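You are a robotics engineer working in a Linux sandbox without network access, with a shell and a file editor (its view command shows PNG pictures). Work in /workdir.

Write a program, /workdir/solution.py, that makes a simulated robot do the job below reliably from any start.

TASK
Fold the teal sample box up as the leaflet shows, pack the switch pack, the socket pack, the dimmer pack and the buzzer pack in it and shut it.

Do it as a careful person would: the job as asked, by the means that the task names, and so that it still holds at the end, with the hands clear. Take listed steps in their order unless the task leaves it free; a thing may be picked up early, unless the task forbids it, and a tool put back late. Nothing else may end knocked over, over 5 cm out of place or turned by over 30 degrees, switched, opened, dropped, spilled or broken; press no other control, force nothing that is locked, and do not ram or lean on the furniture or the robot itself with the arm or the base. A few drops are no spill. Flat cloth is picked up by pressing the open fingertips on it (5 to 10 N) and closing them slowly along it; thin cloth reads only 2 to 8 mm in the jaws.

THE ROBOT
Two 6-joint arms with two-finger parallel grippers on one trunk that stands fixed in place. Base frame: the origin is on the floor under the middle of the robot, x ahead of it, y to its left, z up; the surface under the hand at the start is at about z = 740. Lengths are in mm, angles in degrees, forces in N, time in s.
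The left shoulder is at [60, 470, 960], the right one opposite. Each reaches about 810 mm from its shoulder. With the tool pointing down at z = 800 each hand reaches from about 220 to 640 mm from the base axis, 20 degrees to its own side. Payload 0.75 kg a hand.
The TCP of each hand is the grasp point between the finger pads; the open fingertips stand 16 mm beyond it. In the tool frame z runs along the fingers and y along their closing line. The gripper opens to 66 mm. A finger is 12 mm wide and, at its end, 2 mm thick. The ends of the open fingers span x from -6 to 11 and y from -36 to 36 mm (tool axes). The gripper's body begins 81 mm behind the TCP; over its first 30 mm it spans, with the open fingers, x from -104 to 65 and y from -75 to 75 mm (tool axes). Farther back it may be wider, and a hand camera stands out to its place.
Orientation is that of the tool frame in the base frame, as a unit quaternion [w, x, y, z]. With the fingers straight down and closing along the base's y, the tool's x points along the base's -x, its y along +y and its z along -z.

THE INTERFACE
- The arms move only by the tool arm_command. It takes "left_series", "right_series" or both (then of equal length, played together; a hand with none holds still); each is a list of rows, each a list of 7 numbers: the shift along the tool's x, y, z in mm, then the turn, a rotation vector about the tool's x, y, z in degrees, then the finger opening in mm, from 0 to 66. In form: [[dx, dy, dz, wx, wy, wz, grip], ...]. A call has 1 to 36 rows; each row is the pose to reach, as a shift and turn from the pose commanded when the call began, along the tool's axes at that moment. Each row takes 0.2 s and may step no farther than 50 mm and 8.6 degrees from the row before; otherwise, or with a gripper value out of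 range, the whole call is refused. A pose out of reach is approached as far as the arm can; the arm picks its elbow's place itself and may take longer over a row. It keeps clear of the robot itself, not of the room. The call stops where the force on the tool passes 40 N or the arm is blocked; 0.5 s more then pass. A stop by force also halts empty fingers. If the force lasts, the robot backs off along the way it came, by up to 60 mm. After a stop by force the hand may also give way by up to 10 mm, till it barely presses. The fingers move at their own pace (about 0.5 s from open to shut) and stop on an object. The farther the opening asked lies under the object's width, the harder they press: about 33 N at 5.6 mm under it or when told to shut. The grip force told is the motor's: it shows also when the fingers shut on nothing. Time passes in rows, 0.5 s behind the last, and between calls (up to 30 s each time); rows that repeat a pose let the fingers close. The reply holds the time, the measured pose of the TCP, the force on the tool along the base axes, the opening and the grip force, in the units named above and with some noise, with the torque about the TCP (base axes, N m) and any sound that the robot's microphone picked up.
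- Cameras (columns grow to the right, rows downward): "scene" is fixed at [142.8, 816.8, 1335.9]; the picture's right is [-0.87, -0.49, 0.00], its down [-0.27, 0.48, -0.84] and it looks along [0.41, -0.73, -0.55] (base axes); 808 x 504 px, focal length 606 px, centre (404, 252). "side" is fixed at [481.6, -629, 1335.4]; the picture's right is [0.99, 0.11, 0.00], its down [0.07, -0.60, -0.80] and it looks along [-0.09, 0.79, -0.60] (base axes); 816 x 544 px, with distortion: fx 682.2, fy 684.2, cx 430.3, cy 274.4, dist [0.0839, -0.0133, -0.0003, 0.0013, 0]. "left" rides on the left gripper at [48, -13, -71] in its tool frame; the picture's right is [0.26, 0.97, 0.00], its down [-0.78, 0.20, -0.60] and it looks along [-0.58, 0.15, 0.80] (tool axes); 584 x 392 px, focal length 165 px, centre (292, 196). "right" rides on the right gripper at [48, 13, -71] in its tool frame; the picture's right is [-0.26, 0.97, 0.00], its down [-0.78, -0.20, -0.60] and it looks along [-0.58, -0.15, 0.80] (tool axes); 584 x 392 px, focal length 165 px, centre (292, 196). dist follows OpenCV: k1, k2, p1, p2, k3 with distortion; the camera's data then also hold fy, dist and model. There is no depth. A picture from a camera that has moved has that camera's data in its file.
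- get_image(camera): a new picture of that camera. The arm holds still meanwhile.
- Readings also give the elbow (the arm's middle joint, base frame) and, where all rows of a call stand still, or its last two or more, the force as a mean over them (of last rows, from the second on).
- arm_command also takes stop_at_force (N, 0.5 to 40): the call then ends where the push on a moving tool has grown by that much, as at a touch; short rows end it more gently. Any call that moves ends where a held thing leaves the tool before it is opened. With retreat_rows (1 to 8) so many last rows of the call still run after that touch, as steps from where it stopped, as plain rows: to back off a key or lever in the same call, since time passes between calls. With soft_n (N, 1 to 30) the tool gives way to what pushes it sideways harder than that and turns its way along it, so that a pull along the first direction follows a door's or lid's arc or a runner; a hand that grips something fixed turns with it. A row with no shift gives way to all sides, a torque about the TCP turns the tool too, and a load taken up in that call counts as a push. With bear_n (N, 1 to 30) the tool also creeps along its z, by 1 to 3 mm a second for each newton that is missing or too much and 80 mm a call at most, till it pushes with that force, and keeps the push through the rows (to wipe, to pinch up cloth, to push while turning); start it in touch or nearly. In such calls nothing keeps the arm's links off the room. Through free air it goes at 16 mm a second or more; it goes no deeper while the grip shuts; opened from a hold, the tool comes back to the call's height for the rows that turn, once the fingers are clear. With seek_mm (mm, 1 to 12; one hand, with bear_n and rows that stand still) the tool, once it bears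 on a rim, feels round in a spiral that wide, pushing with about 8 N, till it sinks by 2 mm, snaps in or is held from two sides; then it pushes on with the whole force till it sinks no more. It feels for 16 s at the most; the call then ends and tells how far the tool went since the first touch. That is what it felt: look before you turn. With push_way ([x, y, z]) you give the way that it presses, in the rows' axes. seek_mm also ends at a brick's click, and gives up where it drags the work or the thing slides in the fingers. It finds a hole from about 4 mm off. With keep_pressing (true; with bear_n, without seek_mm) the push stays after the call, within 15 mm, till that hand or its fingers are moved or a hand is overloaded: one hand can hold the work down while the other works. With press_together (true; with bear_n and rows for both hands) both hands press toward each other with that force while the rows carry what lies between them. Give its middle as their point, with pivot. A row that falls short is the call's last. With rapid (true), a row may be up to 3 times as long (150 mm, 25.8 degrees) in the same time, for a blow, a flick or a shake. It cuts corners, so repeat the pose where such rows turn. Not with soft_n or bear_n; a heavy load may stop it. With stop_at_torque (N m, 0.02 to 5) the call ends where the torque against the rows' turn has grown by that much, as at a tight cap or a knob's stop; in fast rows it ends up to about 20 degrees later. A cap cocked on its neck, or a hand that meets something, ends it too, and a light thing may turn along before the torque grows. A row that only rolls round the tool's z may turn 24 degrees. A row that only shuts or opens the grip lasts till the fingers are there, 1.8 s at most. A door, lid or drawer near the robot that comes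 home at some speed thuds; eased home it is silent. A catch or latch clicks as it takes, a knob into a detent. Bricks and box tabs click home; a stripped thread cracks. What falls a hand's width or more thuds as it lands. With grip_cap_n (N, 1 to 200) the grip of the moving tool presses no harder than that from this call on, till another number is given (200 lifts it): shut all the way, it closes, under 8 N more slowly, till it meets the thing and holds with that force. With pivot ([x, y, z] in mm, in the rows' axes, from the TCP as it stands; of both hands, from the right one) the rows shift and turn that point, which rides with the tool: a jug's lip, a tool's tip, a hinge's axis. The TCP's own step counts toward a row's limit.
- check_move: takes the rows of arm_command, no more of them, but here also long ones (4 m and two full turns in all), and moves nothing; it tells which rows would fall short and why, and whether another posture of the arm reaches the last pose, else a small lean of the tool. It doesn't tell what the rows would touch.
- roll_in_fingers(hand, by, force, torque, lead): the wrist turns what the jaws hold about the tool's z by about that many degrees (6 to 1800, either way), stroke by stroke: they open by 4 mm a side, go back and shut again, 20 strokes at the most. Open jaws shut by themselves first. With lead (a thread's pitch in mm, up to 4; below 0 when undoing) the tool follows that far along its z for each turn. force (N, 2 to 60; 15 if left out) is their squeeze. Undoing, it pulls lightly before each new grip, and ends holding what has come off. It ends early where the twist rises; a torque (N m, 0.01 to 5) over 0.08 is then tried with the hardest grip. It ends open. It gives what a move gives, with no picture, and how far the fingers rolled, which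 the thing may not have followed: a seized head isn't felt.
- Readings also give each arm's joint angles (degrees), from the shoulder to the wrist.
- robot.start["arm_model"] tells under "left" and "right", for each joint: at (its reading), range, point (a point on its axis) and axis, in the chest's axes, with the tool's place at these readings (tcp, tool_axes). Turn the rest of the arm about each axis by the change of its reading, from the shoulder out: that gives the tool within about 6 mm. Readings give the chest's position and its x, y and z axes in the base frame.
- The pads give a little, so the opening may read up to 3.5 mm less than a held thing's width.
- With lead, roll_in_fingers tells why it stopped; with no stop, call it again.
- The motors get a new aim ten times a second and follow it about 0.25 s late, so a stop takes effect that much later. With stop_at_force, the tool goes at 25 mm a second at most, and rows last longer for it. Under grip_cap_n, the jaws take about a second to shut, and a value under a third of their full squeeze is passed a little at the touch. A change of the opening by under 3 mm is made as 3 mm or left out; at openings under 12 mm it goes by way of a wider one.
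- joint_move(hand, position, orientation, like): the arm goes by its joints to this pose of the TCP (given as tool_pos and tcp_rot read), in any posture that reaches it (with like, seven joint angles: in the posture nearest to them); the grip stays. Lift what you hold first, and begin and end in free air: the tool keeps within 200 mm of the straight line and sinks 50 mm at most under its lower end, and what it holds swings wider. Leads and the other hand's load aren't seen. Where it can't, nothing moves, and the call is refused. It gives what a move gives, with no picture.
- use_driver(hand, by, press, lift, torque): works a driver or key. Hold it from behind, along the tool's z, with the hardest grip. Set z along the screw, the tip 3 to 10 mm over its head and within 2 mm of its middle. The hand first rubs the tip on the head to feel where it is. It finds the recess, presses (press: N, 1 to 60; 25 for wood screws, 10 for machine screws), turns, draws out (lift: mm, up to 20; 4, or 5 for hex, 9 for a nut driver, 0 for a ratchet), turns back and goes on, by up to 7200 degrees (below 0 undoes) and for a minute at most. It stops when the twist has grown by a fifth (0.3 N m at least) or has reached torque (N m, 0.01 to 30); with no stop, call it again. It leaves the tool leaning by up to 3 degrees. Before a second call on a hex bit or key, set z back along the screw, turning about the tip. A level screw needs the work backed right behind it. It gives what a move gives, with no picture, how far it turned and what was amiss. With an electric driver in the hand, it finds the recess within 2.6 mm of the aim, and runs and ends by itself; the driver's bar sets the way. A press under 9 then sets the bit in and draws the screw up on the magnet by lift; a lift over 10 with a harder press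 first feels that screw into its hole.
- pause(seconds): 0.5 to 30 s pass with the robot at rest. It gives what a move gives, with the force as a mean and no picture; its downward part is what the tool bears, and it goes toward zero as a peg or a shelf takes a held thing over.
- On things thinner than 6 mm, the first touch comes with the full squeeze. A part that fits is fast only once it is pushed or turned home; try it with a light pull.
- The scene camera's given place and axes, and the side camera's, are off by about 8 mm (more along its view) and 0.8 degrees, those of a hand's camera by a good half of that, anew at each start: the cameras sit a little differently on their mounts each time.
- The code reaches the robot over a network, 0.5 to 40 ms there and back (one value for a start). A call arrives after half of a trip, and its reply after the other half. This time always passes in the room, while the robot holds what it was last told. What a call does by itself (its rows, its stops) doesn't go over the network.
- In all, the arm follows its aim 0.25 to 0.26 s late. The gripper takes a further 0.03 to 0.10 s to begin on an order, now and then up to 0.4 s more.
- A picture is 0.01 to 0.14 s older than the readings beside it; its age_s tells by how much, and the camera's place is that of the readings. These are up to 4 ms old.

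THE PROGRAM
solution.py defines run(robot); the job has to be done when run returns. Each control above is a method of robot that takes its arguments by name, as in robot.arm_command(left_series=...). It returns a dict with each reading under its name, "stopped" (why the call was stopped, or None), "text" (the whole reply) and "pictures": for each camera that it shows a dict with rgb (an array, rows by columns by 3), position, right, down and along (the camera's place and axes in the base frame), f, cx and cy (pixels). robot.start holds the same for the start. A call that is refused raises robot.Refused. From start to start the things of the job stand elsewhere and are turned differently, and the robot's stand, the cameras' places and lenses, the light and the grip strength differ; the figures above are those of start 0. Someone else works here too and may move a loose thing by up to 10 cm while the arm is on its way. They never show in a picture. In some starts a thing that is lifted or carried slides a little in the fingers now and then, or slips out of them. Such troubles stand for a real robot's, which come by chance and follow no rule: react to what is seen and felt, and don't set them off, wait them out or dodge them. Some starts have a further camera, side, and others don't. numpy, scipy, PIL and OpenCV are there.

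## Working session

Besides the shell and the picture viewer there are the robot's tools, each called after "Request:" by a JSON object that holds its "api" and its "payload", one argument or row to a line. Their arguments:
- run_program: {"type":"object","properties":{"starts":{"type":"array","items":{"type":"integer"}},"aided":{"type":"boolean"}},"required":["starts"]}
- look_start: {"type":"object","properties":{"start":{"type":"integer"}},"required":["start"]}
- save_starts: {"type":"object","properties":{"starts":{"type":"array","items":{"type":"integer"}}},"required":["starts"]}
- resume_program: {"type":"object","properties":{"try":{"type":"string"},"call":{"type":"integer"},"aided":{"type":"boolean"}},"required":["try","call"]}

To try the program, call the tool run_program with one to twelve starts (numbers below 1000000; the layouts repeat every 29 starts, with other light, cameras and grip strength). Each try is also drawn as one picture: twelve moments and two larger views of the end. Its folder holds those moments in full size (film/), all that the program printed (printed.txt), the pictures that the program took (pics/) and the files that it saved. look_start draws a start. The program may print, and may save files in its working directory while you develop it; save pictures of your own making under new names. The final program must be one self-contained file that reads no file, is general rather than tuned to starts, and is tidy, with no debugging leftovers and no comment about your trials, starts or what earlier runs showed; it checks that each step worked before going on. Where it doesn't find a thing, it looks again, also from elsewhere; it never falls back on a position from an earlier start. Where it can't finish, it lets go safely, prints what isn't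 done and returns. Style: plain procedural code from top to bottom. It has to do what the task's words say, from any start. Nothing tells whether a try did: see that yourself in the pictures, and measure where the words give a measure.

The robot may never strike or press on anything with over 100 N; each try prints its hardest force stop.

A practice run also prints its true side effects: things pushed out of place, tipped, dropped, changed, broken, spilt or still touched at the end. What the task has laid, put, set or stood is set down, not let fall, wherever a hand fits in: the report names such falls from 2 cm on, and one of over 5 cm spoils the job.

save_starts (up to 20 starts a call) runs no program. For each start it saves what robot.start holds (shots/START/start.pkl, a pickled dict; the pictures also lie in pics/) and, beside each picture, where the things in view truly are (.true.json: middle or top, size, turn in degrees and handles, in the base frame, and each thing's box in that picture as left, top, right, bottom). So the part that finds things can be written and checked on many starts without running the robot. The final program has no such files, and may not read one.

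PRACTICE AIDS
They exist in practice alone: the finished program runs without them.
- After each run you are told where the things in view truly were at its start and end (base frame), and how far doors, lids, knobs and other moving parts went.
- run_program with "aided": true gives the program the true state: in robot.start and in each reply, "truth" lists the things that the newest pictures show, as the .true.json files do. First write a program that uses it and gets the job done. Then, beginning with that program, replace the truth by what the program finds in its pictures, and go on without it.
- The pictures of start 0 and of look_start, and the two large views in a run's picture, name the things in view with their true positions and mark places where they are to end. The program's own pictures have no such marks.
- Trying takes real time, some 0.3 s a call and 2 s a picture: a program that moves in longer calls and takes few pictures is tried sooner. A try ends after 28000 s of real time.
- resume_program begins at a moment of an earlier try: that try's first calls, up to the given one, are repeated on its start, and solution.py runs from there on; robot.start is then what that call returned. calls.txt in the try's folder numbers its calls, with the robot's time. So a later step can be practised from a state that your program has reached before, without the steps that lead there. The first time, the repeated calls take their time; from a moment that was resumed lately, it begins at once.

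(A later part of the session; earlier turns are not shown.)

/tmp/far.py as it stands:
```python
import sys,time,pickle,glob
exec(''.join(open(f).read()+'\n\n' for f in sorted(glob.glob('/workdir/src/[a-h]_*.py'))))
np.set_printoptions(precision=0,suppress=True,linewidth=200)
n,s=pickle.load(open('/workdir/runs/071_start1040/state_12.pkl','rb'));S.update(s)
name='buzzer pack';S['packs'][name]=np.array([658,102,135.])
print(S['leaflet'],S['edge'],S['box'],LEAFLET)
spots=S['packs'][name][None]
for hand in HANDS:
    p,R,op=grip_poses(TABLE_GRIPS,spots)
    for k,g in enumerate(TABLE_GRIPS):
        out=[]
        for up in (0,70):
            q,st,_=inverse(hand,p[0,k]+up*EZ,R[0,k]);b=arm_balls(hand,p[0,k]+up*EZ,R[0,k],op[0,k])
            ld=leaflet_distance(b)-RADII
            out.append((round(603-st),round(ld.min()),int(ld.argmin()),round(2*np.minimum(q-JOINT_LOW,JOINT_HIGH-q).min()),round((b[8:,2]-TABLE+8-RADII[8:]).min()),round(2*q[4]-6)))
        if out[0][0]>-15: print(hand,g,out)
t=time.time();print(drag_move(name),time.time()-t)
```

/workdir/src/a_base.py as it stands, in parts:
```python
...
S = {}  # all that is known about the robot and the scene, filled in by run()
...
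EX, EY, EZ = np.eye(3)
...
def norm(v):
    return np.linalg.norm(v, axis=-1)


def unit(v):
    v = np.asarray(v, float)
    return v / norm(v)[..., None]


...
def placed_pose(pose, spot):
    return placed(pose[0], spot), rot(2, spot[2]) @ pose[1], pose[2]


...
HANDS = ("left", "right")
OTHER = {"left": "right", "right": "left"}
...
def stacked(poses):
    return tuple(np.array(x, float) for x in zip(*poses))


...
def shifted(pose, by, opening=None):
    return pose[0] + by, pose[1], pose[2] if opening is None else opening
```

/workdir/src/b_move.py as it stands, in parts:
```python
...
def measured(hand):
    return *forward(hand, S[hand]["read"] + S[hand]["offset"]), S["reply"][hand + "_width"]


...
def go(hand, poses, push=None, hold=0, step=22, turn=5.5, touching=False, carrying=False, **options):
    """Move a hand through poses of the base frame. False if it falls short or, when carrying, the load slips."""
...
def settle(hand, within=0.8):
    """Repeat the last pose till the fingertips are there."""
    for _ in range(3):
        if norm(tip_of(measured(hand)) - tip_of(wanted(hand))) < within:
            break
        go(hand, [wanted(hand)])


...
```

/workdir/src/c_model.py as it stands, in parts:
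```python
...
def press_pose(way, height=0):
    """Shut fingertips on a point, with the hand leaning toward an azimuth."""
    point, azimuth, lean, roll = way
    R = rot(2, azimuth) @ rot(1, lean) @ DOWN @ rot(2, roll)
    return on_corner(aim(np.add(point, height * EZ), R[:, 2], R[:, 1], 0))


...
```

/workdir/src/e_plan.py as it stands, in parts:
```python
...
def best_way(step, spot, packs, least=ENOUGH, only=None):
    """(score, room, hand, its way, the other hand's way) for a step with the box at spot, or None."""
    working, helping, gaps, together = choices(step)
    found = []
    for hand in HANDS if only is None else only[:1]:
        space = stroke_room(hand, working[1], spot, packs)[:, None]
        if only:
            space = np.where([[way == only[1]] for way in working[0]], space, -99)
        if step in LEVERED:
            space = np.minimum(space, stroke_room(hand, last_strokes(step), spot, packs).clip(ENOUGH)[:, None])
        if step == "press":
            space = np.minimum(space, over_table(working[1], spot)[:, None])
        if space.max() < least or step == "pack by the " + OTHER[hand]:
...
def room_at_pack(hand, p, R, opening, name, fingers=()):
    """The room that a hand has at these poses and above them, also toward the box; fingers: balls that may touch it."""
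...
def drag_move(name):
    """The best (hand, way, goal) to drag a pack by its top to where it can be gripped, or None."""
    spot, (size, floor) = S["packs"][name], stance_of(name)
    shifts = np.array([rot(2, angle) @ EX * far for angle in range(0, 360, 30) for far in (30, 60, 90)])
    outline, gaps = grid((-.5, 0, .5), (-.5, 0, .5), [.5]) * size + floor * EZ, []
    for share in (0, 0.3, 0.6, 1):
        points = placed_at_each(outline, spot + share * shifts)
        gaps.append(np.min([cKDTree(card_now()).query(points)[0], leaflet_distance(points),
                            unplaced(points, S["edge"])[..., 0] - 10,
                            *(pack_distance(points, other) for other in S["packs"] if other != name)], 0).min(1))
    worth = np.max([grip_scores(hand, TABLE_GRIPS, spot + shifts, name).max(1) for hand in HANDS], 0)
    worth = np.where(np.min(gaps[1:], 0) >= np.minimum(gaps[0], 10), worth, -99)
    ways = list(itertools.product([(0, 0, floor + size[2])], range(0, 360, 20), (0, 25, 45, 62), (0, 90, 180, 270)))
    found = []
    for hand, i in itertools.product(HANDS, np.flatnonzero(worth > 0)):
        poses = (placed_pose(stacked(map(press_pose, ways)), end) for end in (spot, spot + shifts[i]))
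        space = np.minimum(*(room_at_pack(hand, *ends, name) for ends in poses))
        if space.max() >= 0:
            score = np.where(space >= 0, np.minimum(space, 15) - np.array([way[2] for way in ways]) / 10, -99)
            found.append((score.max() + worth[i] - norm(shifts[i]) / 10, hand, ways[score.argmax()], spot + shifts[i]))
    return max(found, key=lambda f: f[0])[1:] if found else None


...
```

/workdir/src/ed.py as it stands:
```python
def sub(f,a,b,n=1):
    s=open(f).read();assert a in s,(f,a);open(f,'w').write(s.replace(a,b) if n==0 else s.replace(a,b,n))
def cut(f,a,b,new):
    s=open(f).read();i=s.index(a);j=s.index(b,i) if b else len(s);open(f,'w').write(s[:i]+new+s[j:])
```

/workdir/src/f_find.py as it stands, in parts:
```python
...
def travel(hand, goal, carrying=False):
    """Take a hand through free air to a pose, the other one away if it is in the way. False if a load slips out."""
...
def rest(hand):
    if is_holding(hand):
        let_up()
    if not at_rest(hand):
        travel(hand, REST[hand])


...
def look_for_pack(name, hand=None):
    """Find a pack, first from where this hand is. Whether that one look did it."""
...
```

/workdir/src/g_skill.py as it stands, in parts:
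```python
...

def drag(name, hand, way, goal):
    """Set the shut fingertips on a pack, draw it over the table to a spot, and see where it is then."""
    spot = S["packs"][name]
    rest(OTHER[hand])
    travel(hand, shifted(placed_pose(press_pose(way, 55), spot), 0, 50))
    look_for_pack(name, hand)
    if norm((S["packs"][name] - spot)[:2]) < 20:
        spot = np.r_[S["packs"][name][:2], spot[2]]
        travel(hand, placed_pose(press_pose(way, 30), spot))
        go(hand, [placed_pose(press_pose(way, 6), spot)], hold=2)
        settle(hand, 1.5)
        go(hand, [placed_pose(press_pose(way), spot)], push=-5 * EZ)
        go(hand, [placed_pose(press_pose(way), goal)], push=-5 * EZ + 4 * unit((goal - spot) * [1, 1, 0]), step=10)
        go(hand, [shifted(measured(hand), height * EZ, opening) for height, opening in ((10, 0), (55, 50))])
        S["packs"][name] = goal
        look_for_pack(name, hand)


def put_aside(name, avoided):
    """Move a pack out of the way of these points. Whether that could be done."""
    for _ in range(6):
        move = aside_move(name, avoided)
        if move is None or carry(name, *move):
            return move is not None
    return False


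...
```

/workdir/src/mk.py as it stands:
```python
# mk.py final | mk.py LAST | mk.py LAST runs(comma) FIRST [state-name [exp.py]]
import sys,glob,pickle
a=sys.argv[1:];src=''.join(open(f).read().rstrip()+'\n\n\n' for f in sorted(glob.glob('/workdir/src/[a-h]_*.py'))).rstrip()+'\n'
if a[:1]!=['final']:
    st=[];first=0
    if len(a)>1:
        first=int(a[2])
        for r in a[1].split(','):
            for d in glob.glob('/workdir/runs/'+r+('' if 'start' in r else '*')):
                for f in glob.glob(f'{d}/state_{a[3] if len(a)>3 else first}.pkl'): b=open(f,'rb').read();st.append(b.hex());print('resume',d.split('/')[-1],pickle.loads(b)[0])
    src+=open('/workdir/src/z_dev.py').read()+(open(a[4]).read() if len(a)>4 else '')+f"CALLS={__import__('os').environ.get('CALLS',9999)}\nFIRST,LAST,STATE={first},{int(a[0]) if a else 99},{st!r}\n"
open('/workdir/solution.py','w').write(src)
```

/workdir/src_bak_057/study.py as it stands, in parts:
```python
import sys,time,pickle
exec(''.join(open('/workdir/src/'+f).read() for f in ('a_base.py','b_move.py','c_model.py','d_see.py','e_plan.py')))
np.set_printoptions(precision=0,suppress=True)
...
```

```bash
cd /workdir/src; cat > /tmp/e.py <<'EOF'
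from ed import *
sub('e_plan.py','(0, 25, 45, 62)','(0, 25, 45)')
sub('e_plan.py','''        poses = (placed_pose(stacked(map(press_pose, ways)), end) for end in (spot, spot + shifts[i]))
        space = np.minimum(*(room_at_pack(hand, *ends, name) for ends in poses))
''','''        ends = spot - 8 * unit(shifts[i]), spot + shifts[i]
        space = np.minimum(*(room_at_pack(hand, *placed_pose(poses, end), name) for end in ends))
''')
sub('e_plan.py','''    found = []
    for hand, i in itertools.product(HANDS, np.flatnonzero''','''    poses, found = stacked(map(press_pose, ways)), []
    for hand, i in itertools.product(HANDS, np.flatnonzero''')
cut('g_skill.py','def drag(','def put_aside(','''def drag(name, hand, way, goal):
    """Set the shut fingertips on a pack, behind its middle, draw it toward a spot and see where it is then."""
    spot, onward = S["packs"][name], unit(goal - S["packs"][name])
    rest(OTHER[hand])
    travel(hand, shifted(placed_pose(press_pose(way, 55), spot), 0, 50))
    look_for_pack(name, hand)
    if norm((S["packs"][name] - spot)[:2]) < 20:
        start = np.r_[S["packs"][name][:2], spot[2]] - 8 * onward
        travel(hand, placed_pose(press_pose(way, 30), start))
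        go(hand, [placed_pose(press_pose(way, 6), start)], hold=2)
        settle(hand, 1.5)
        go(hand, [placed_pose(press_pose(way), start)], push=-5 * EZ)
        go(hand, [placed_pose(press_pose(way), goal)], push=4 * onward - 5 * EZ, step=10)
        go(hand, [shifted(measured(hand), height * EZ, opening) for height, opening in ((10, 0), (55, 50))])
        S["packs"][name] = goal
        look_for_pack(name, hand)


''')
EOF
PYTHONPATH=. python3 /tmp/e.py; python3 /tmp/far.py | tail -1; awk 'length>120' [a-h]_*.py; python3 mk.py 13
```

```text
('left', ((0, 0, np.float64(30.0)), 40, 45, 90), array([606.,  72., 135.])) 0.21636605262756348
```

Request:
{"api": "run_program", "payload": {
  "starts": [1044,1045,1046,1048,1049,1050,1051,1052,1053,1054,1055,1069],
  "aided": true
}}

```text
start 1044: the program ran to its end; ended at 1212 s after 755 calls; force stops 3, the hardest at 40 N; side effects: none; picture: runs/074_start1044/film.png
truly, at the start (base frame, mm): teal sample box middle [437.0, 186.0, 741.0], turned -22.0 degrees; switch pack middle [524.0, -194.0, 755.0], turned -146.0 degrees; teal sample box inside top [438.0, 188.0, 743.0], turned -22.0 degrees; socket pack middle [400.0, -72.0, 755.0], turned 160.0 degrees; dimmer pack middle [495.0, -100.0, 755.0], turned -83.0 degrees; buzzer pack middle [597.0, -123.0, 755.0], turned 86.0 degrees; teal sample box left side middle [336.0, 227.0, 741.0], turned to -0.0 degrees (shut 90.0, open 0.0); teal sample box left front ear middle [301.0, 139.0, 741.0], turned to -0.0 degrees (shut 90.0, open 0.0); teal sample box front wall middle [402.0, 99.0, 741.0], turned to -0.0 degrees (shut 90.0, open 0.0); teal sample box left back ear middle [371.0, 314.0, 741.0], turned to 0.0 degrees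 (shut 90.0, open 0.0); teal sample box wall top middle [391.0, 72.0, 741.0], turned to -0.0 degrees (shut 90.0, open 0.0); teal sample box back wall middle [473.0, 273.0, 741.0], turned to -0.0 degrees (shut 90.0, open 0.0); teal sample box inner wall middle [381.0, 46.0, 741.0], turned to 0.0 degrees (shut 90.0, open 0.0); teal sample box right side middle [539.0, 145.0, 741.0], turned to -0.0 degrees (shut 90.0, open 0.0); teal sample box right front ear middle [503.0, 57.0, 741.0], turned to -0.0 degrees (shut 90.0, open 0.0); teal sample box left lid wing middle [416.0, 396.0, 741.0], turned to 0.0 degrees (shut 90.0, open 0.0)
truly, at the end (base frame, mm): teal sample box middle [379.0, 128.0, 741.0], turned -4.0 degrees; switch pack middle [341.0, 113.0, 758.0], turned 177.0 degrees; teal sample box inside top [379.0, 130.0, 743.0], turned -4.0 degrees; socket pack middle [344.0, 166.0, 758.0], turned 176.0 degrees; dimmer pack middle [414.0, 162.0, 758.0], turned -5.0 degrees; buzzer pack middle [409.0, 112.0, 758.0], turned 176.0 degrees; teal sample box left back ear middle [327.0, 198.0, 767.0], turned to 89.6 degrees (shut 90.0, open 0.0); teal sample box back wall middle [383.0, 197.0, 767.0], turned to 89.9 degrees (shut 90.0, open 0.0); teal sample box lid middle [379.0, 133.0, 789.0], turned to 92.1 degrees (shut 90.0, open 0.0); teal sample box left lid wing middle [301.0, 136.0, 770.0], turned to 92.5 degrees (shut 90.0, open 0.0); teal sample box right back ear middle [439.0, 191.0, 767.0], turned to 89.6 degrees (shut 90.0, open 0.0); teal sample box left side middle [295.0, 134.0, 767.0], turned to 89.4 degrees (shut 90.0, open 0.0); teal sample box right lid wing middle [456.0, 126.0, 771.0], turned to 96.1 degrees (shut 90.0, open 0.0); teal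 sample box wall top middle [375.0, 62.0, 792.0], turned to 88.9 degrees (shut 90.0, open 0.0); teal sample box right side middle [463.0, 123.0, 767.0], turned to 89.4 degrees (shut 90.0, open 0.0); teal sample box left front ear middle [320.0, 66.0, 767.0], turned to 89.6 degrees (shut 90.0, open 0.0)
truly, parts that move: teal sample box left side turns from 90 (shut) to 0 (open) degrees: -0 at the start, -0 to 140.3 on the way, 89.4 at the end; teal sample box left front ear turns from 90 (shut) to 0 (open) degrees: -0 at the start, -10.9 to 148.5 on the way, 89.6 at the end; teal sample box front wall turns from 90 (shut) to 0 (open) degrees: -0 at the start, -14.8 to 90.8 on the way, 89.4 at the end; teal sample box left back ear turns from 90 (shut) to 0 (open) degrees: 0 at the start, -10.9 to 158.3 on the way, 89.6 at the end; teal sample box wall top turns from 90 (shut) to 0 (open) degrees: -0 at the start, -0.2 to 90.4 on the way, 88.9 at the end; teal sample box back wall turns from 90 (shut) to 0 (open) degrees: -0 at the start, -0.9 to 90.6 on the way, 89.9 at the end; teal sample box inner wall turns from 90 (shut) to 0 (open) degrees: 0 at the start, 0 to 127.5 on the way, 90.3 at the end; teal sample box right side turns from 90 (shut) to 0 (open) degrees: -0 at the start, -0 to 143.9 on the way, 89.4 at the end
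0:28/88s 1:206/331s 2:230/390s 3:256/450s 4:273/496s 5:283/524s 6:419/719s 7:448/768s 8:605/980s 9:622/1008s 10:654/1049s 11:691/1107s 12:724/1154s 13:753/1204s cpu 78 LS=89 RS=89 LF=90 LB=90 RB=90 WT=89 BW=90 LID=92 LW=92 RW=96

start 1045: the program ran to its end; ended at 1287 s after 793 calls; force stops 0; side effects: none; picture: runs/074_start1045/film.png
truly, at the start (base frame, mm): teal sample box middle [368.0, 171.0, 741.0], turned -19.0 degrees; switch pack middle [454.0, -151.0, 755.0], turned -85.0 degrees; teal sample box inside top [368.0, 172.0, 743.0], turned -19.0 degrees; socket pack middle [346.0, -218.0, 755.0], turned -96.0 degrees; dimmer pack middle [400.0, -311.0, 755.0], turned -65.0 degrees; buzzer pack middle [342.0, -131.0, 755.0], turned -145.0 degrees; teal sample box wall top middle [327.0, 55.0, 741.0], turned to -0.0 degrees (shut 90.0, open 0.0); teal sample box front wall middle [336.0, 82.0, 741.0], turned to -0.0 degrees (shut 90.0, open 0.0); teal sample box inner wall middle [318.0, 29.0, 741.0], turned to -0.0 degrees (shut 90.0, open 0.0); teal sample box right front ear middle [439.0, 45.0, 741.0], turned to -0.0 degrees (shut 90.0, open 0.0); teal sample box left front ear middle [233.0, 117.0, 741.0], turned to -0.0 degrees (shut 90.0, open 0.0); teal sample box right side middle [471.0, 135.0, 741.0], turned to -0.0 degrees (shut 90.0, open 0.0); teal sample box left side middle [265.0, 207.0, 741.0], turned to -0.0 degrees (shut 90.0, open 0.0); teal sample box back wall middle [399.0, 260.0, 741.0], turned to -0.0 degrees (shut 90.0, open 0.0); teal sample box right back ear middle [501.0, 223.0, 741.0], turned to 0.0 degrees (shut 90.0, open 0.0); teal sample box left back ear middle [296.0, 295.0, 741.0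], turned to 0.0 degrees (shut 90.0, open 0.0)
truly, at the end (base frame, mm): teal sample box middle [439.0, 165.0, 741.0], turned 13.0 degrees; switch pack middle [464.0, 206.0, 758.0], turned 13.0 degrees; teal sample box inside top [439.0, 167.0, 743.0], turned 13.0 degrees; socket pack middle [407.0, 142.0, 758.0], turned -168.0 degrees; dimmer pack middle [396.0, 193.0, 758.0], turned 12.0 degrees; buzzer pack middle [475.0, 156.0, 758.0], turned 13.0 degrees; teal sample box left back ear middle [370.0, 217.0, 767.0], turned to 89.5 degrees (shut 90.0, open 0.0); teal sample box back wall middle [424.0, 233.0, 767.0], turned to 87.6 degrees (shut 90.0, open 0.0); teal sample box lid middle [438.0, 172.0, 790.0], turned to 93.4 degrees (shut 90.0, open 0.0); teal sample box left lid wing middle [362.0, 152.0, 772.0], turned to 95.3 degrees (shut 90.0, open 0.0); teal sample box left side middle [357.0, 146.0, 767.0], turned to 89.4 degrees (shut 90.0, open 0.0); teal sample box right back ear middle [479.0, 242.0, 767.0], turned to 89.5 degrees (shut 90.0, open 0.0); teal sample box right lid wing middle [514.0, 186.0, 772.0], turned to 95.6 degrees (shut 90.0, open 0.0); teal sample box wall top middle [454.0, 101.0, 792.0], turned to 88.1 degrees (shut 90.0, open 0.0); teal sample box right side middle [521.0, 184.0, 767.0], turned to 89.4 degrees (shut 90.0, open 0.0); teal sample box left front ear middle [400.0, 88.0, 767.0], turned to 89.6 degrees (shut 90.0, open 0.0)
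truly, parts that move: teal sample box wall top turns from 90 (shut) to 0 (open) degrees: -0 at the start, -0.2 to 89.8 on the way, 88.1 at the end; teal sample box front wall turns from 90 (shut) to 0 (open) degrees: -0 at the start, -10.2 to 90.6 on the way, 89.4 at the end; teal sample box inner wall turns from 90 (shut) to 0 (open) degrees: -0 at the start, -0 to 126.3 on the way, 91.1 at the end; teal sample box right front ear turns from 90 (shut) to 0 (open) degrees: -0 at the start, -20.5 to 156.3 on the way, 89.6 at the end; teal sample box left front ear turns from 90 (shut) to 0 (open) degrees: -0 at the start, -12.7 to 152.1 on the way, 89.6 at the end; teal sample box right side turns from 90 (shut) to 0 (open) degrees: -0 at the start, -0 to 144.1 on the way, 89.4 at the end; teal sample box left side turns from 90 (shut) to 0 (open) degrees: -0 at the start, -0 to 140.5 on the way, 89.4 at the end; teal sample box back wall turns from 90 (shut) to 0 (open) degrees: -0 at the start, -0.7 to 90.5 on the way, 87.6 at the end
0:28/91s 1:233/372s 2:249/405s 3:279/468s 4:307/536s 5:318/566s 6:424/719s 7:456/771s 8:627/1019s 9:662/1070s 10:696/1118s 11:728/1166s 12:761/1228s 13:791/1280s cpu 87 LS=89 RS=89 LF=90 LB=90 RB=90 WT=88 BW=88 LID=93 LW=95 RW=96

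start 1046: the program ran to its end; ended at 1290 s after 829 calls; force stops 2, the hardest at 40 N; side effects: none; picture: runs/074_start1046/film.png
truly, at the start (base frame, mm): teal sample box middle [394.0, 111.0, 741.0], turned 22.0 degrees; switch pack middle [307.0, -350.0, 755.0], turned 97.0 degrees; teal sample box inside top [393.0, 112.0, 743.0], turned 22.0 degrees; socket pack middle [347.0, -122.0, 755.0], turned -64.0 degrees; dimmer pack middle [502.0, -128.0, 755.0], turned 98.0 degrees; buzzer pack middle [269.0, -130.0, 755.0], turned 4.0 degrees; teal sample box left side middle [293.0, 69.0, 741.0], turned to -0.0 degrees (shut 90.0, open 0.0); teal sample box left front ear middle [329.0, -19.0, 741.0], turned to -0.0 degrees (shut 90.0, open 0.0); teal sample box front wall middle [430.0, 23.0, 741.0], turned to -0.0 degrees (shut 90.0, open 0.0); teal sample box wall top middle [441.0, -3.0, 741.0], turned to -0.0 degrees (shut 90.0, open 0.0); teal sample box inner wall middle [451.0, -29.0, 741.0], turned to -0.0 degrees (shut 90.0, open 0.0); teal sample box left back ear middle [258.0, 156.0, 741.0], turned to 0.0 degrees (shut 90.0, open 0.0); teal sample box back wall middle [358.0, 198.0, 741.0], turned to -0.0 degrees (shut 90.0, open 0.0); teal sample box right side middle [495.0, 152.0, 741.0], turned to -0.0 degrees (shut 90.0, open 0.0); teal sample box right front ear middle [531.0, 64.0, 741.0], turned to -0.0 degrees (shut 90.0, open 0.0); teal sample box right back ear middle [459.0, 239.0, 741.0], turned to 0.0 degrees (shut 90.0, open 0.0)
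truly, at the end (base frame, mm): teal sample box middle [380.0, 136.0, 741.0], turned 1.0 degrees; switch pack middle [417.0, 169.0, 758.0], turned -178.0 degrees; teal sample box inside top [380.0, 138.0, 743.0], turned 1.0 degrees; socket pack middle [343.0, 124.0, 758.0], turned 2.0 degrees; dimmer pack middle [344.0, 171.0, 758.0], turned -179.0 degrees; buzzer pack middle [411.0, 119.0, 758.0], turned 1.0 degrees; teal sample box left back ear middle [322.0, 201.0, 767.0], turned to 89.5 degrees (shut 90.0, open 0.0); teal sample box back wall middle [379.0, 206.0, 767.0], turned to 88.7 degrees (shut 90.0, open 0.0); teal sample box lid middle [380.0, 142.0, 790.0], turned to 93.0 degrees (shut 90.0, open 0.0); teal sample box right back ear middle [435.0, 203.0, 767.0], turned to 89.5 degrees (shut 90.0, open 0.0); teal sample box left lid wing middle [301.0, 138.0, 771.0], turned to 92.2 degrees (shut 90.0, open 0.0); teal sample box left side middle [296.0, 135.0, 767.0], turned to 89.4 degrees (shut 90.0, open 0.0); teal sample box right lid wing middle [457.0, 141.0, 771.0], turned to 96.3 degrees (shut 90.0, open 0.0); teal sample box right side middle [464.0, 138.0, 767.0], turned to 89.4 degrees (shut 90.0, open 0.0); teal sample box wall top middle [381.0, 70.0, 792.0], turned to 88.3 degrees (shut 90.0, open 0.0); teal sample box left front ear middle [326.0, 69.0, 767.0], turned to 89.6 degrees (shut 90.0, open 0.0)
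truly, parts that move: teal sample box left side turns from 90 (shut) to 0 (open) degrees: -0 at the start, -0 to 140.4 on the way, 89.4 at the end; teal sample box left front ear turns from 90 (shut) to 0 (open) degrees: -0 at the start, -10.4 to 152.9 on the way, 89.6 at the end; teal sample box front wall turns from 90 (shut) to 0 (open) degrees: -0 at the start, -9.9 to 91.3 on the way, 89.4 at the end; teal sample box wall top turns from 90 (shut) to 0 (open) degrees: -0 at the start, -0.2 to 90.4 on the way, 88.3 at the end; teal sample box inner wall turns from 90 (shut) to 0 (open) degrees: -0 at the start, -0 to 127.6 on the way, 90.9 at the end; teal sample box left back ear turns from 90 (shut) to 0 (open) degrees: 0 at the start, -10.5 to 158.8 on the way, 89.5 at the end; teal sample box back wall turns from 90 (shut) to 0 (open) degrees: -0 at the start, -2.4 to 90.7 on the way, 88.7 at the end; teal sample box right side turns from 90 (shut) to 0 (open) degrees: -0 at the start, -0 to 141.3 on the way, 89.4 at the end
0:28/90s 1:233/354s 2:248/390s 3:274/445s 4:300/507s 5:310/535s 6:451/738s 7:483/790s 8:655/1021s 9:691/1073s 10:728/1132s 11:763/1179s 12:798/1235s 13:827/1283s cpu 89 LS=89 RS=89 LF=90 LB=90 RB=90 WT=88 BW=89 LID=93 LW=92 RW=96

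start 1048: the program ran to its end; ended at 833 s after 508 calls; force stops 2, the hardest at 40 N; side effects: none; picture: runs/074_start1048/film.png
truly, at the start (base frame, mm): teal sample box middle [367.0, 97.0, 741.0], turned -29.0 degrees; switch pack middle [255.0, -189.0, 755.0], turned 59.0 degrees; teal sample box inside top [368.0, 98.0, 743.0], turned -29.0 degrees; socket pack middle [567.0, -92.0, 755.0], turned -30.0 degrees; dimmer pack middle [454.0, -104.0, 755.0], turned 127.0 degrees; buzzer pack middle [438.0, -244.0, 755.0], turned 99.0 degrees; teal sample box left front ear middle [226.0, 66.0, 741.0], turned to -0.0 degrees (shut 90.0, open 0.0); teal sample box front wall middle [322.0, 14.0, 741.0], turned to -0.0 degrees (shut 90.0, open 0.0); teal sample box wall top middle [308.0, -11.0, 741.0], turned to -0.0 degrees (shut 90.0, open 0.0); teal sample box left side middle [272.0, 149.0, 741.0], turned to -0.0 degrees (shut 90.0, open 0.0); teal sample box inner wall middle [295.0, -35.0, 741.0], turned to -0.0 degrees (shut 90.0, open 0.0); teal sample box right front ear middle [417.0, -39.0, 741.0], turned to -0.0 degrees (shut 90.0, open 0.0); teal sample box left back ear middle [317.0, 231.0, 741.0], turned to 0.0 degrees (shut 90.0, open 0.0); teal sample box back wall middle [413.0, 179.0, 741.0], turned to -0.0 degrees (shut 90.0, open 0.0); teal sample box right side middle [463.0, 44.0, 741.0], turned to -0.0 degrees (shut 90.0, open 0.0); teal sample box right back ear middle [508.0, 126.0, 741.0], turned to 0.0 degrees (shut 90.0, open 0.0)
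truly, at the end (base frame, mm): teal sample box middle [373.0, 106.0, 779.0], turned -27.0 degrees; switch pack middle [255.0, -189.0, 755.0], turned 59.0 degrees; teal sample box inside top [374.0, 108.0, 779.0], turned -27.0 degrees; socket pack middle [567.0, -92.0, 755.0], turned -30.0 degrees; dimmer pack middle [454.0, -104.0, 755.0], turned 127.0 degrees; buzzer pack middle [438.0, -244.0, 755.0], turned 99.0 degrees; teal sample box left lid wing middle [384.0, 298.0, 760.0], turned to 95.8 degrees (shut 90.0, open 0.0); teal sample box left side middle [305.0, 157.0, 800.0], turned to 89.2 degrees (shut 90.0, open 0.0); teal sample box left back ear middle [356.0, 195.0, 763.0], turned to 85.4 degrees (shut 90.0, open 0.0); teal sample box left front ear middle [305.0, 94.0, 836.0], turned to 89.6 degrees (shut 90.0, open 0.0); teal sample box wall top middle [361.0, 81.0, 857.0], turned to 85.3 degrees (shut 90.0, open 0.0); teal sample box lid middle [452.0, 260.0, 742.0], turned to -0.0 degrees (shut 90.0, open 0.0); teal sample box inner wall middle [356.0, 72.0, 835.0], turned to 93.9 degrees (shut 90.0, open 0.0); teal sample box lid flap middle [490.0, 335.0, 742.0], turned to 0.1 degrees (shut 90.0, open 0.0); teal sample box back wall middle [411.0, 180.0, 742.0], turned to 32.9 degrees (shut 90.0, open 0.0); teal sample box front wall middle [353.0, 67.0, 838.0], turned to 89.4 degrees (shut 90.0, open 0.0)
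truly, parts that move: teal sample box left front ear turns from 90 (shut) to 0 (open) degrees: -0 at the start, -9.9 to 155.3 on the way, 89.6 at the end; teal sample box front wall turns from 90 (shut) to 0 (open) degrees: -0 at the start, -4.8 to 91.1 on the way, 89.4 at the end; teal sample box wall top turns from 90 (shut) to 0 (open) degrees: -0 at the start, -0.8 to 90.3 on the way, 85.3 at the end; teal sample box left side turns from 90 (shut) to 0 (open) degrees: -0 at the start, -0 to 139.9 on the way, 89.2 at the end; teal sample box inner wall turns from 90 (shut) to 0 (open) degrees: -0 at the start, -0 to 125 on the way, 93.9 at the end; teal sample box right front ear turns from 90 (shut) to 0 (open) degrees: -0 at the start, -17.1 to 150 on the way, 89.6 at the end; teal sample box left back ear turns from 90 (shut) to 0 (open) degrees: 0 at the start, -9.9 to 158.7 on the way, 85.4 at the end; teal sample box back wall turns from 90 (shut) to 0 (open) degrees: -0 at the start, -3.4 to 90.6 on the way, 32.9 at the end
0:29/91s 1:198/314s 2:226/377s 3:242/414s 4:259/450s 5:277/496s 6:385/648s 7:408/689s Stopped: no hand reaches the box for the right wing. Not done: fold the lid's wings and flap; put the switch pack in; put the socket pack in; put the dimmer pack in; put the buzzer pack in; shut the lid.
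cpu 62 LS=89 LF=90 LB=85 FW=89 WT=85 IW=94 BW=33 LID=-0 LW=96 FL=0

start 1049: the program ran to its end; ended at 1236 s after 815 calls; force stops 5, the hardest at 43 N; side effects: none; picture: runs/074_start1049/film.png
truly, at the start (base frame, mm): teal sample box middle [436.0, 237.0, 741.0], turned -8.0 degrees; switch pack middle [529.0, -136.0, 755.0], turned 66.0 degrees; teal sample box inside top [436.0, 238.0, 743.0], turned -8.0 degrees; socket pack middle [390.0, -95.0, 755.0], turned 142.0 degrees; dimmer pack middle [362.0, -213.0, 755.0], turned -118.0 degrees; buzzer pack middle [455.0, -179.0, 755.0], turned -106.0 degrees; teal sample box left front ear middle [314.0, 159.0, 741.0], turned to -0.0 degrees (shut 90.0, open 0.0); teal sample box inner wall middle [414.0, 88.0, 741.0], turned to -0.0 degrees (shut 90.0, open 0.0); teal sample box wall top middle [418.0, 115.0, 741.0], turned to -0.0 degrees (shut 90.0, open 0.0); teal sample box front wall middle [422.0, 143.0, 741.0], turned to -0.0 degrees (shut 90.0, open 0.0); teal sample box left side middle [328.0, 253.0, 741.0], turned to -0.0 degrees (shut 90.0, open 0.0); teal sample box right front ear middle [530.0, 127.0, 741.0], turned to -0.0 degrees (shut 90.0, open 0.0); teal sample box right side middle [544.0, 221.0, 741.0], turned to -0.0 degrees (shut 90.0, open 0.0); teal sample box left back ear middle [342.0, 345.0, 741.0], turned to 0.0 degrees (shut 90.0, open 0.0); teal sample box back wall middle [450.0, 330.0, 741.0], turned to -0.0 degrees (shut 90.0, open 0.0); teal sample box right back ear middle [557.0, 313.0, 741.0], turned to 0.0 degrees (shut 90.0, open 0.0)
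truly, at the end (base frame, mm): teal sample box middle [374.0, 94.0, 741.0], turned -4.0 degrees; switch pack middle [340.0, 130.0, 758.0], turned 176.0 degrees; teal sample box inside top [374.0, 96.0, 743.0], turned -4.0 degrees; socket pack middle [414.0, 133.0, 758.0], turned 176.0 degrees; dimmer pack middle [330.0, 82.0, 758.0], turned 172.0 degrees; buzzer pack middle [404.0, 65.0, 758.0], turned 176.0 degrees; teal sample box left back ear middle [323.0, 164.0, 767.0], turned to 89.6 degrees (shut 90.0, open 0.0); teal sample box back wall middle [379.0, 163.0, 767.0], turned to 89.9 degrees (shut 90.0, open 0.0); teal sample box right back ear middle [435.0, 155.0, 767.0], turned to 89.6 degrees (shut 90.0, open 0.0); teal sample box lid middle [375.0, 99.0, 788.0], turned to 93.1 degrees (shut 90.0, open 0.0); teal sample box left lid wing middle [296.0, 103.0, 769.0], turned to 91.3 degrees (shut 90.0, open 0.0); teal sample box left side middle [290.0, 100.0, 767.0], turned to 89.5 degrees (shut 90.0, open 0.0); teal sample box right lid wing middle [451.0, 91.0, 769.0], turned to 97.1 degrees (shut 90.0, open 0.0); teal sample box right side middle [458.0, 88.0, 767.0], turned to 89.5 degrees (shut 90.0, open 0.0); teal sample box wall top middle [369.0, 28.0, 792.0], turned to 89.7 degrees (shut 90.0, open 0.0); teal sample box left front ear middle [314.0, 32.0, 767.0], turned to 89.6 degrees (shut 90.0, open 0.0)
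truly, parts that move: teal sample box left front ear turns from 90 (shut) to 0 (open) degrees: -0 at the start, -12 to 149.3 on the way, 89.6 at the end; teal sample box inner wall turns from 90 (shut) to 0 (open) degrees: -0 at the start, -0 to 135.3 on the way, 89.5 at the end; teal sample box wall top turns from 90 (shut) to 0 (open) degrees: -0 at the start, -0.2 to 90.2 on the way, 89.7 at the end; teal sample box front wall turns from 90 (shut) to 0 (open) degrees: -0 at the start, -2.5 to 90.6 on the way, 89.4 at the end; teal sample box left side turns from 90 (shut) to 0 (open) degrees: -0 at the start, -0 to 140.9 on the way, 89.5 at the end; teal sample box right front ear turns from 90 (shut) to 0 (open) degrees: -0 at the start, -17.3 to 156.9 on the way, 89.6 at the end; teal sample box right side turns from 90 (shut) to 0 (open) degrees: -0 at the start, -0 to 143 on the way, 89.5 at the end; teal sample box left back ear turns from 90 (shut) to 0 (open) degrees: 0 at the start, -12 to 159.9 on the way, 89.6 at the end
0:26/87s 1:247/375s 2:272/430s 3:291/473s 4:303/502s 5:313/530s 6:461/744s 7:492/794s 8:654/1016s 9:705/1076s 10:743/1121s 11:763/1144s 12:784/1178s 13:813/1228s cpu 83 LS=90 RS=90 LF=90 LB=90 RB=90 WT=90 BW=90 LID=93 LW=91 RW=97

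start 1050: the program ran to its end; ended at 1181 s after 741 calls; force stops 3, the hardest at 41 N; side effects: none; picture: runs/074_start1050/film.png
truly, at the start (base frame, mm): teal sample box middle [391.0, 158.0, 741.0], turned -6.0 degrees; switch pack middle [304.0, -107.0, 755.0], turned -132.0 degrees; teal sample box inside top [391.0, 160.0, 743.0], turned -6.0 degrees; socket pack middle [544.0, -120.0, 755.0], turned -177.0 degrees; dimmer pack middle [444.0, -75.0, 755.0], turned 42.0 degrees; buzzer pack middle [485.0, -195.0, 755.0], turned -10.0 degrees; teal sample box left front ear middle [272.0, 76.0, 741.0], turned to -0.0 degrees (shut 90.0, open 0.0); teal sample box left side middle [283.0, 170.0, 741.0], turned to -0.0 degrees (shut 90.0, open 0.0); teal sample box front wall middle [381.0, 65.0, 741.0], turned to -0.0 degrees (shut 90.0, open 0.0); teal sample box wall top middle [378.0, 36.0, 741.0], turned to -0.0 degrees (shut 90.0, open 0.0); teal sample box inner wall middle [375.0, 9.0, 741.0], turned to -0.0 degrees (shut 90.0, open 0.0); teal sample box left back ear middle [293.0, 263.0, 741.0], turned to 0.0 degrees (shut 90.0, open 0.0); teal sample box back wall middle [402.0, 252.0, 741.0], turned to -0.0 degrees (shut 90.0, open 0.0); teal sample box right front ear middle [489.0, 52.0, 741.0], turned to -0.0 degrees (shut 90.0, open 0.0); teal sample box right side middle [500.0, 146.0, 741.0], turned to -0.0 degrees (shut 90.0, open 0.0); teal sample box left lid wing middle [314.0, 354.0, 741.0], turned to 0.0 degrees (shut 90.0, open 0.0)
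truly, at the end (base frame, mm): teal sample box middle [424.0, 174.0, 741.0], turned 12.0 degrees; switch pack middle [390.0, 150.0, 758.0], turned -168.0 degrees; teal sample box inside top [424.0, 176.0, 743.0], turned 12.0 degrees; socket pack middle [381.0, 199.0, 758.0], turned -168.0 degrees; dimmer pack middle [448.0, 216.0, 758.0], turned 11.0 degrees; buzzer pack middle [459.0, 164.0, 758.0], turned 12.0 degrees; teal sample box left back ear middle [356.0, 227.0, 767.0], turned to 89.6 degrees (shut 90.0, open 0.0); teal sample box back wall middle [410.0, 242.0, 767.0], turned to 89.9 degrees (shut 90.0, open 0.0); teal sample box lid middle [423.0, 179.0, 789.0], turned to 92.3 degrees (shut 90.0, open 0.0); teal sample box left lid wing middle [347.0, 160.0, 770.0], turned to 93.0 degrees (shut 90.0, open 0.0); teal sample box right back ear middle [465.0, 250.0, 767.0], turned to 89.6 degrees (shut 90.0, open 0.0); teal sample box left side middle [342.0, 156.0, 767.0], turned to 89.4 degrees (shut 90.0, open 0.0); teal sample box right lid wing middle [500.0, 193.0, 770.0], turned to 95.9 degrees (shut 90.0, open 0.0); teal sample box wall top middle [438.0, 109.0, 792.0], turned to 89.1 degrees (shut 90.0, open 0.0); teal sample box right side middle [507.0, 192.0, 767.0], turned to 89.4 degrees (shut 90.0, open 0.0); teal sample box left front ear middle [385.0, 98.0, 767.0], turned to 89.6 degrees (shut 90.0, open 0.0)
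truly, parts that move: teal sample box left front ear turns from 90 (shut) to 0 (open) degrees: -0 at the start, -10.5 to 149 on the way, 89.6 at the end; teal sample box left side turns from 90 (shut) to 0 (open) degrees: -0 at the start, -0 to 140.1 on the way, 89.4 at the end; teal sample box front wall turns from 90 (shut) to 0 (open) degrees: -0 at the start, -8.4 to 90.6 on the way, 89.4 at the end; teal sample box wall top turns from 90 (shut) to 0 (open) degrees: -0 at the start, -0.2 to 90.1 on the way, 89.1 at the end; teal sample box inner wall turns from 90 (shut) to 0 (open) degrees: -0 at the start, -0 to 128.2 on the way, 90.1 at the end; teal sample box left back ear turns from 90 (shut) to 0 (open) degrees: 0 at the start, -10.4 to 155.7 on the way, 89.6 at the end; teal sample box back wall turns from 90 (shut) to 0 (open) degrees: -0 at the start, -3.7 to 90.6 on the way, 89.9 at the end; teal sample box right front ear turns from 90 (shut) to 0 (open) degrees: -0 at the start, -15.8 to 156.6 on the way, 89.6 at the end
0:28/88s 1:207/335s 2:232/388s 3:250/427s 4:269/475s 5:286/521s 6:404/692s 7:434/743s 8:574/944s 9:592/964s 10:625/1008s 11:675/1081s 12:710/1125s 13:739/1175s cpu 78 LS=89 RS=89 LF=90 LB=90 RB=90 WT=89 BW=90 LID=92 LW=93 RW=96

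start 1051: the program ran to its end; ended at 1196 s after 762 calls; force stops 1, the hardest at 54 N; side effects: none; picture: runs/074_start1051/film.png
truly, at the start (base frame, mm): teal sample box middle [381.0, 102.0, 741.0], turned 11.0 degrees; switch pack middle [435.0, -199.0, 755.0], turned -145.0 degrees; teal sample box inside top [380.0, 104.0, 743.0], turned 11.0 degrees; socket pack middle [555.0, -286.0, 755.0], turned 17.0 degrees; dimmer pack middle [507.0, -76.0, 755.0], turned 6.0 degrees; buzzer pack middle [379.0, -278.0, 755.0], turned -180.0 degrees; teal sample box inner wall middle [410.0, -46.0, 741.0], turned to -0.0 degrees (shut 90.0, open 0.0); teal sample box left side middle [274.0, 81.0, 741.0], turned to -0.0 degrees (shut 90.0, open 0.0); teal sample box wall top middle [405.0, -18.0, 741.0], turned to -0.0 degrees (shut 90.0, open 0.0); teal sample box left front ear middle [292.0, -12.0, 741.0], turned to -0.0 degrees (shut 90.0, open 0.0); teal sample box front wall middle [399.0, 10.0, 741.0], turned to -0.0 degrees (shut 90.0, open 0.0); teal sample box left back ear middle [256.0, 173.0, 741.0], turned to 0.0 degrees (shut 90.0, open 0.0); teal sample box back wall middle [362.0, 195.0, 741.0], turned to -0.0 degrees (shut 90.0, open 0.0); teal sample box right side middle [488.0, 123.0, 741.0], turned to -0.0 degrees (shut 90.0, open 0.0); teal sample box right front ear middle [506.0, 30.0, 741.0], turned to -0.0 degrees (shut 90.0, open 0.0); teal sample box left lid wing middle [248.0, 266.0, 741.0], turned to 0.0 degrees (shut 90.0, open 0.0)
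truly, at the end (base frame, mm): teal sample box middle [382.0, 128.0, 741.0], turned -7.0 degrees; switch pack middle [345.0, 119.0, 758.0], turned 173.0 degrees; teal sample box inside top [382.0, 130.0, 743.0], turned -7.0 degrees; socket pack middle [350.0, 168.0, 758.0], turned -7.0 degrees; dimmer pack middle [419.0, 161.0, 758.0], turned -7.0 degrees; buzzer pack middle [412.0, 109.0, 758.0], turned 173.0 degrees; teal sample box left back ear middle [334.0, 200.0, 767.0], turned to 89.6 degrees (shut 90.0, open 0.0); teal sample box back wall middle [390.0, 197.0, 767.0], turned to 89.7 degrees (shut 90.0, open 0.0); teal sample box left lid wing middle [304.0, 140.0, 771.0], turned to 92.2 degrees (shut 90.0, open 0.0); teal sample box left side middle [298.0, 138.0, 767.0], turned to 89.3 degrees (shut 90.0, open 0.0); teal sample box lid middle [383.0, 133.0, 790.0], turned to 91.7 degrees (shut 90.0, open 0.0); teal sample box right back ear middle [445.0, 187.0, 767.0], turned to 89.6 degrees (shut 90.0, open 0.0); teal sample box wall top middle [374.0, 62.0, 792.0], turned to 87.9 degrees (shut 90.0, open 0.0); teal sample box right lid wing middle [459.0, 122.0, 771.0], turned to 96.0 degrees (shut 90.0, open 0.0); teal sample box left front ear middle [320.0, 69.0, 767.0], turned to 89.6 degrees (shut 90.0, open 0.0); teal sample box right side middle [466.0, 118.0, 767.0], turned to 89.3 degrees (shut 90.0, open 0.0)
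truly, parts that move: teal sample box inner wall turns from 90 (shut) to 0 (open) degrees: -0 at the start, -0 to 126.7 on the way, 91.3 at the end; teal sample box left side turns from 90 (shut) to 0 (open) degrees: -0 at the start, -0 to 140.5 on the way, 89.3 at the end; teal sample box wall top turns from 90 (shut) to 0 (open) degrees: -0 at the start, -0.2 to 90.2 on the way, 87.9 at the end; teal sample box left front ear turns from 90 (shut) to 0 (open) degrees: -0 at the start, -11.1 to 151.5 on the way, 89.6 at the end; teal sample box front wall turns from 90 (shut) to 0 (open) degrees: -0 at the start, -4.7 to 91 on the way, 89.4 at the end; teal sample box left back ear turns from 90 (shut) to 0 (open) degrees: 0 at the start, -11.2 to 155.5 on the way, 89.6 at the end; teal sample box back wall turns from 90 (shut) to 0 (open) degrees: -0 at the start, -3.2 to 90.6 on the way, 89.7 at the end; teal sample box right side turns from 90 (shut) to 0 (open) degrees: -0 at the start, -0 to 141 on the way, 89.3 at the end
0:29/96s 1:221/354s 2:249/409s 3:274/466s 4:294/515s 5:304/543s 6:403/684s 7:435/736s 8:611/976s 9:632/1006s 10:665/1049s 11:699/1095s 12:730/1138s 13:760/1189s cpu 77 LS=89 RS=89 LF=90 LB=90 RB=90 WT=88 BW=90 LID=92 LW=92 RW=96

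start 1052: the program ran to its end; ended at 1228 s after 771 calls; force stops 4, the hardest at 40 N; side effects: none; picture: runs/074_start1052/film.png
truly, at the start (base frame, mm): teal sample box middle [431.0, 108.0, 741.0], turned -23.0 degrees; switch pack middle [339.0, -170.0, 755.0], turned -98.0 degrees; teal sample box inside top [431.0, 110.0, 743.0], turned -23.0 degrees; socket pack middle [478.0, -188.0, 755.0], turned -71.0 degrees; dimmer pack middle [412.0, -114.0, 755.0], turned 178.0 degrees; buzzer pack middle [600.0, -104.0, 755.0], turned -136.0 degrees; teal sample box left side middle [330.0, 151.0, 741.0], turned to -0.0 degrees (shut 90.0, open 0.0); teal sample box front wall middle [394.0, 21.0, 741.0], turned to -0.0 degrees (shut 90.0, open 0.0); teal sample box back wall middle [467.0, 195.0, 741.0], turned to -0.0 degrees (shut 90.0, open 0.0); teal sample box left front ear middle [293.0, 63.0, 741.0], turned to -0.0 degrees (shut 90.0, open 0.0); teal sample box left back ear middle [367.0, 237.0, 741.0], turned to 0.0 degrees (shut 90.0, open 0.0); teal sample box wall top middle [383.0, -5.0, 741.0], turned to -0.0 degrees (shut 90.0, open 0.0); teal sample box right side middle [531.0, 66.0, 741.0], turned to -0.0 degrees (shut 90.0, open 0.0); teal sample box inner wall middle [372.0, -30.0, 741.0], turned to -0.0 degrees (shut 90.0, open 0.0); teal sample box right front ear middle [494.0, -22.0, 741.0], turned to -0.0 degrees (shut 90.0, open 0.0); teal sample box right back ear middle [567.0, 152.0, 741.0], turned to 0.0 degrees (shut 90.0, open 0.0)
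truly, at the end (base frame, mm): teal sample box middle [388.0, 129.0, 741.0], turned 1.0 degrees; switch pack middle [351.0, 106.0, 758.0], turned -178.0 degrees; teal sample box inside top [388.0, 130.0, 743.0], turned 1.0 degrees; socket pack middle [428.0, 162.0, 758.0], turned 0.0 degrees; dimmer pack middle [351.0, 164.0, 758.0], turned -179.0 degrees; buzzer pack middle [425.0, 113.0, 758.0], turned 0.0 degrees; teal sample box left back ear middle [331.0, 194.0, 767.0], turned to 89.6 degrees (shut 90.0, open 0.0); teal sample box back wall middle [387.0, 198.0, 767.0], turned to 90.0 degrees (shut 90.0, open 0.0); teal sample box lid middle [388.0, 134.0, 788.0], turned to 93.0 degrees (shut 90.0, open 0.0); teal sample box right back ear middle [443.0, 195.0, 767.0], turned to 89.6 degrees (shut 90.0, open 0.0); teal sample box left lid wing middle [310.0, 130.0, 769.0], turned to 94.7 degrees (shut 90.0, open 0.0); teal sample box left side middle [304.0, 127.0, 767.0], turned to 89.5 degrees (shut 90.0, open 0.0); teal sample box right lid wing middle [465.0, 133.0, 769.0], turned to 96.6 degrees (shut 90.0, open 0.0); teal sample box right side middle [472.0, 130.0, 767.0], turned to 89.5 degrees (shut 90.0, open 0.0); teal sample box wall top middle [389.0, 63.0, 792.0], turned to 89.7 degrees (shut 90.0, open 0.0); teal sample box left front ear middle [334.0, 62.0, 767.0], turned to 89.6 degrees (shut 90.0, open 0.0)
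truly, parts that move: teal sample box left side turns from 90 (shut) to 0 (open) degrees: -0 at the start, -0 to 139.6 on the way, 89.5 at the end; teal sample box front wall turns from 90 (shut) to 0 (open) degrees: -0 at the start, -9.3 to 91.2 on the way, 89.4 at the end; teal sample box back wall turns from 90 (shut) to 0 (open) degrees: -0 at the start, -1 to 90.7 on the way, 90 at the end; teal sample box left front ear turns from 90 (shut) to 0 (open) degrees: -0 at the start, -11.2 to 154.2 on the way, 89.6 at the end; teal sample box left back ear turns from 90 (shut) to 0 (open) degrees: 0 at the start, -11.2 to 154 on the way, 89.6 at the end; teal sample box wall top turns from 90 (shut) to 0 (open) degrees: -0 at the start, -0.2 to 91.1 on the way, 89.7 at the end; teal sample box right side turns from 90 (shut) to 0 (open) degrees: -0 at the start, -0 to 142.5 on the way, 89.5 at the end; teal sample box inner wall turns from 90 (shut) to 0 (open) degrees: -0 at the start, -0 to 123.7 on the way, 89.4 at the end
0:28/91s 1:248/403s 2:265/439s 3:293/502s 4:311/550s 5:321/579s 6:438/739s 7:471/792s 8:621/1005s 9:642/1034s 10:673/1074s 11:706/1118s 12:739/1170s 13:769/1220s cpu 89 LS=90 RS=90 LF=90 LB=90 RB=90 WT=90 BW=90 LID=93 LW=95 RW=97

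start 1053: the program ran to its end; ended at 1247 s after 790 calls; force stops 5, the hardest at 53 N; side effects: none; picture: runs/074_start1053/film.png
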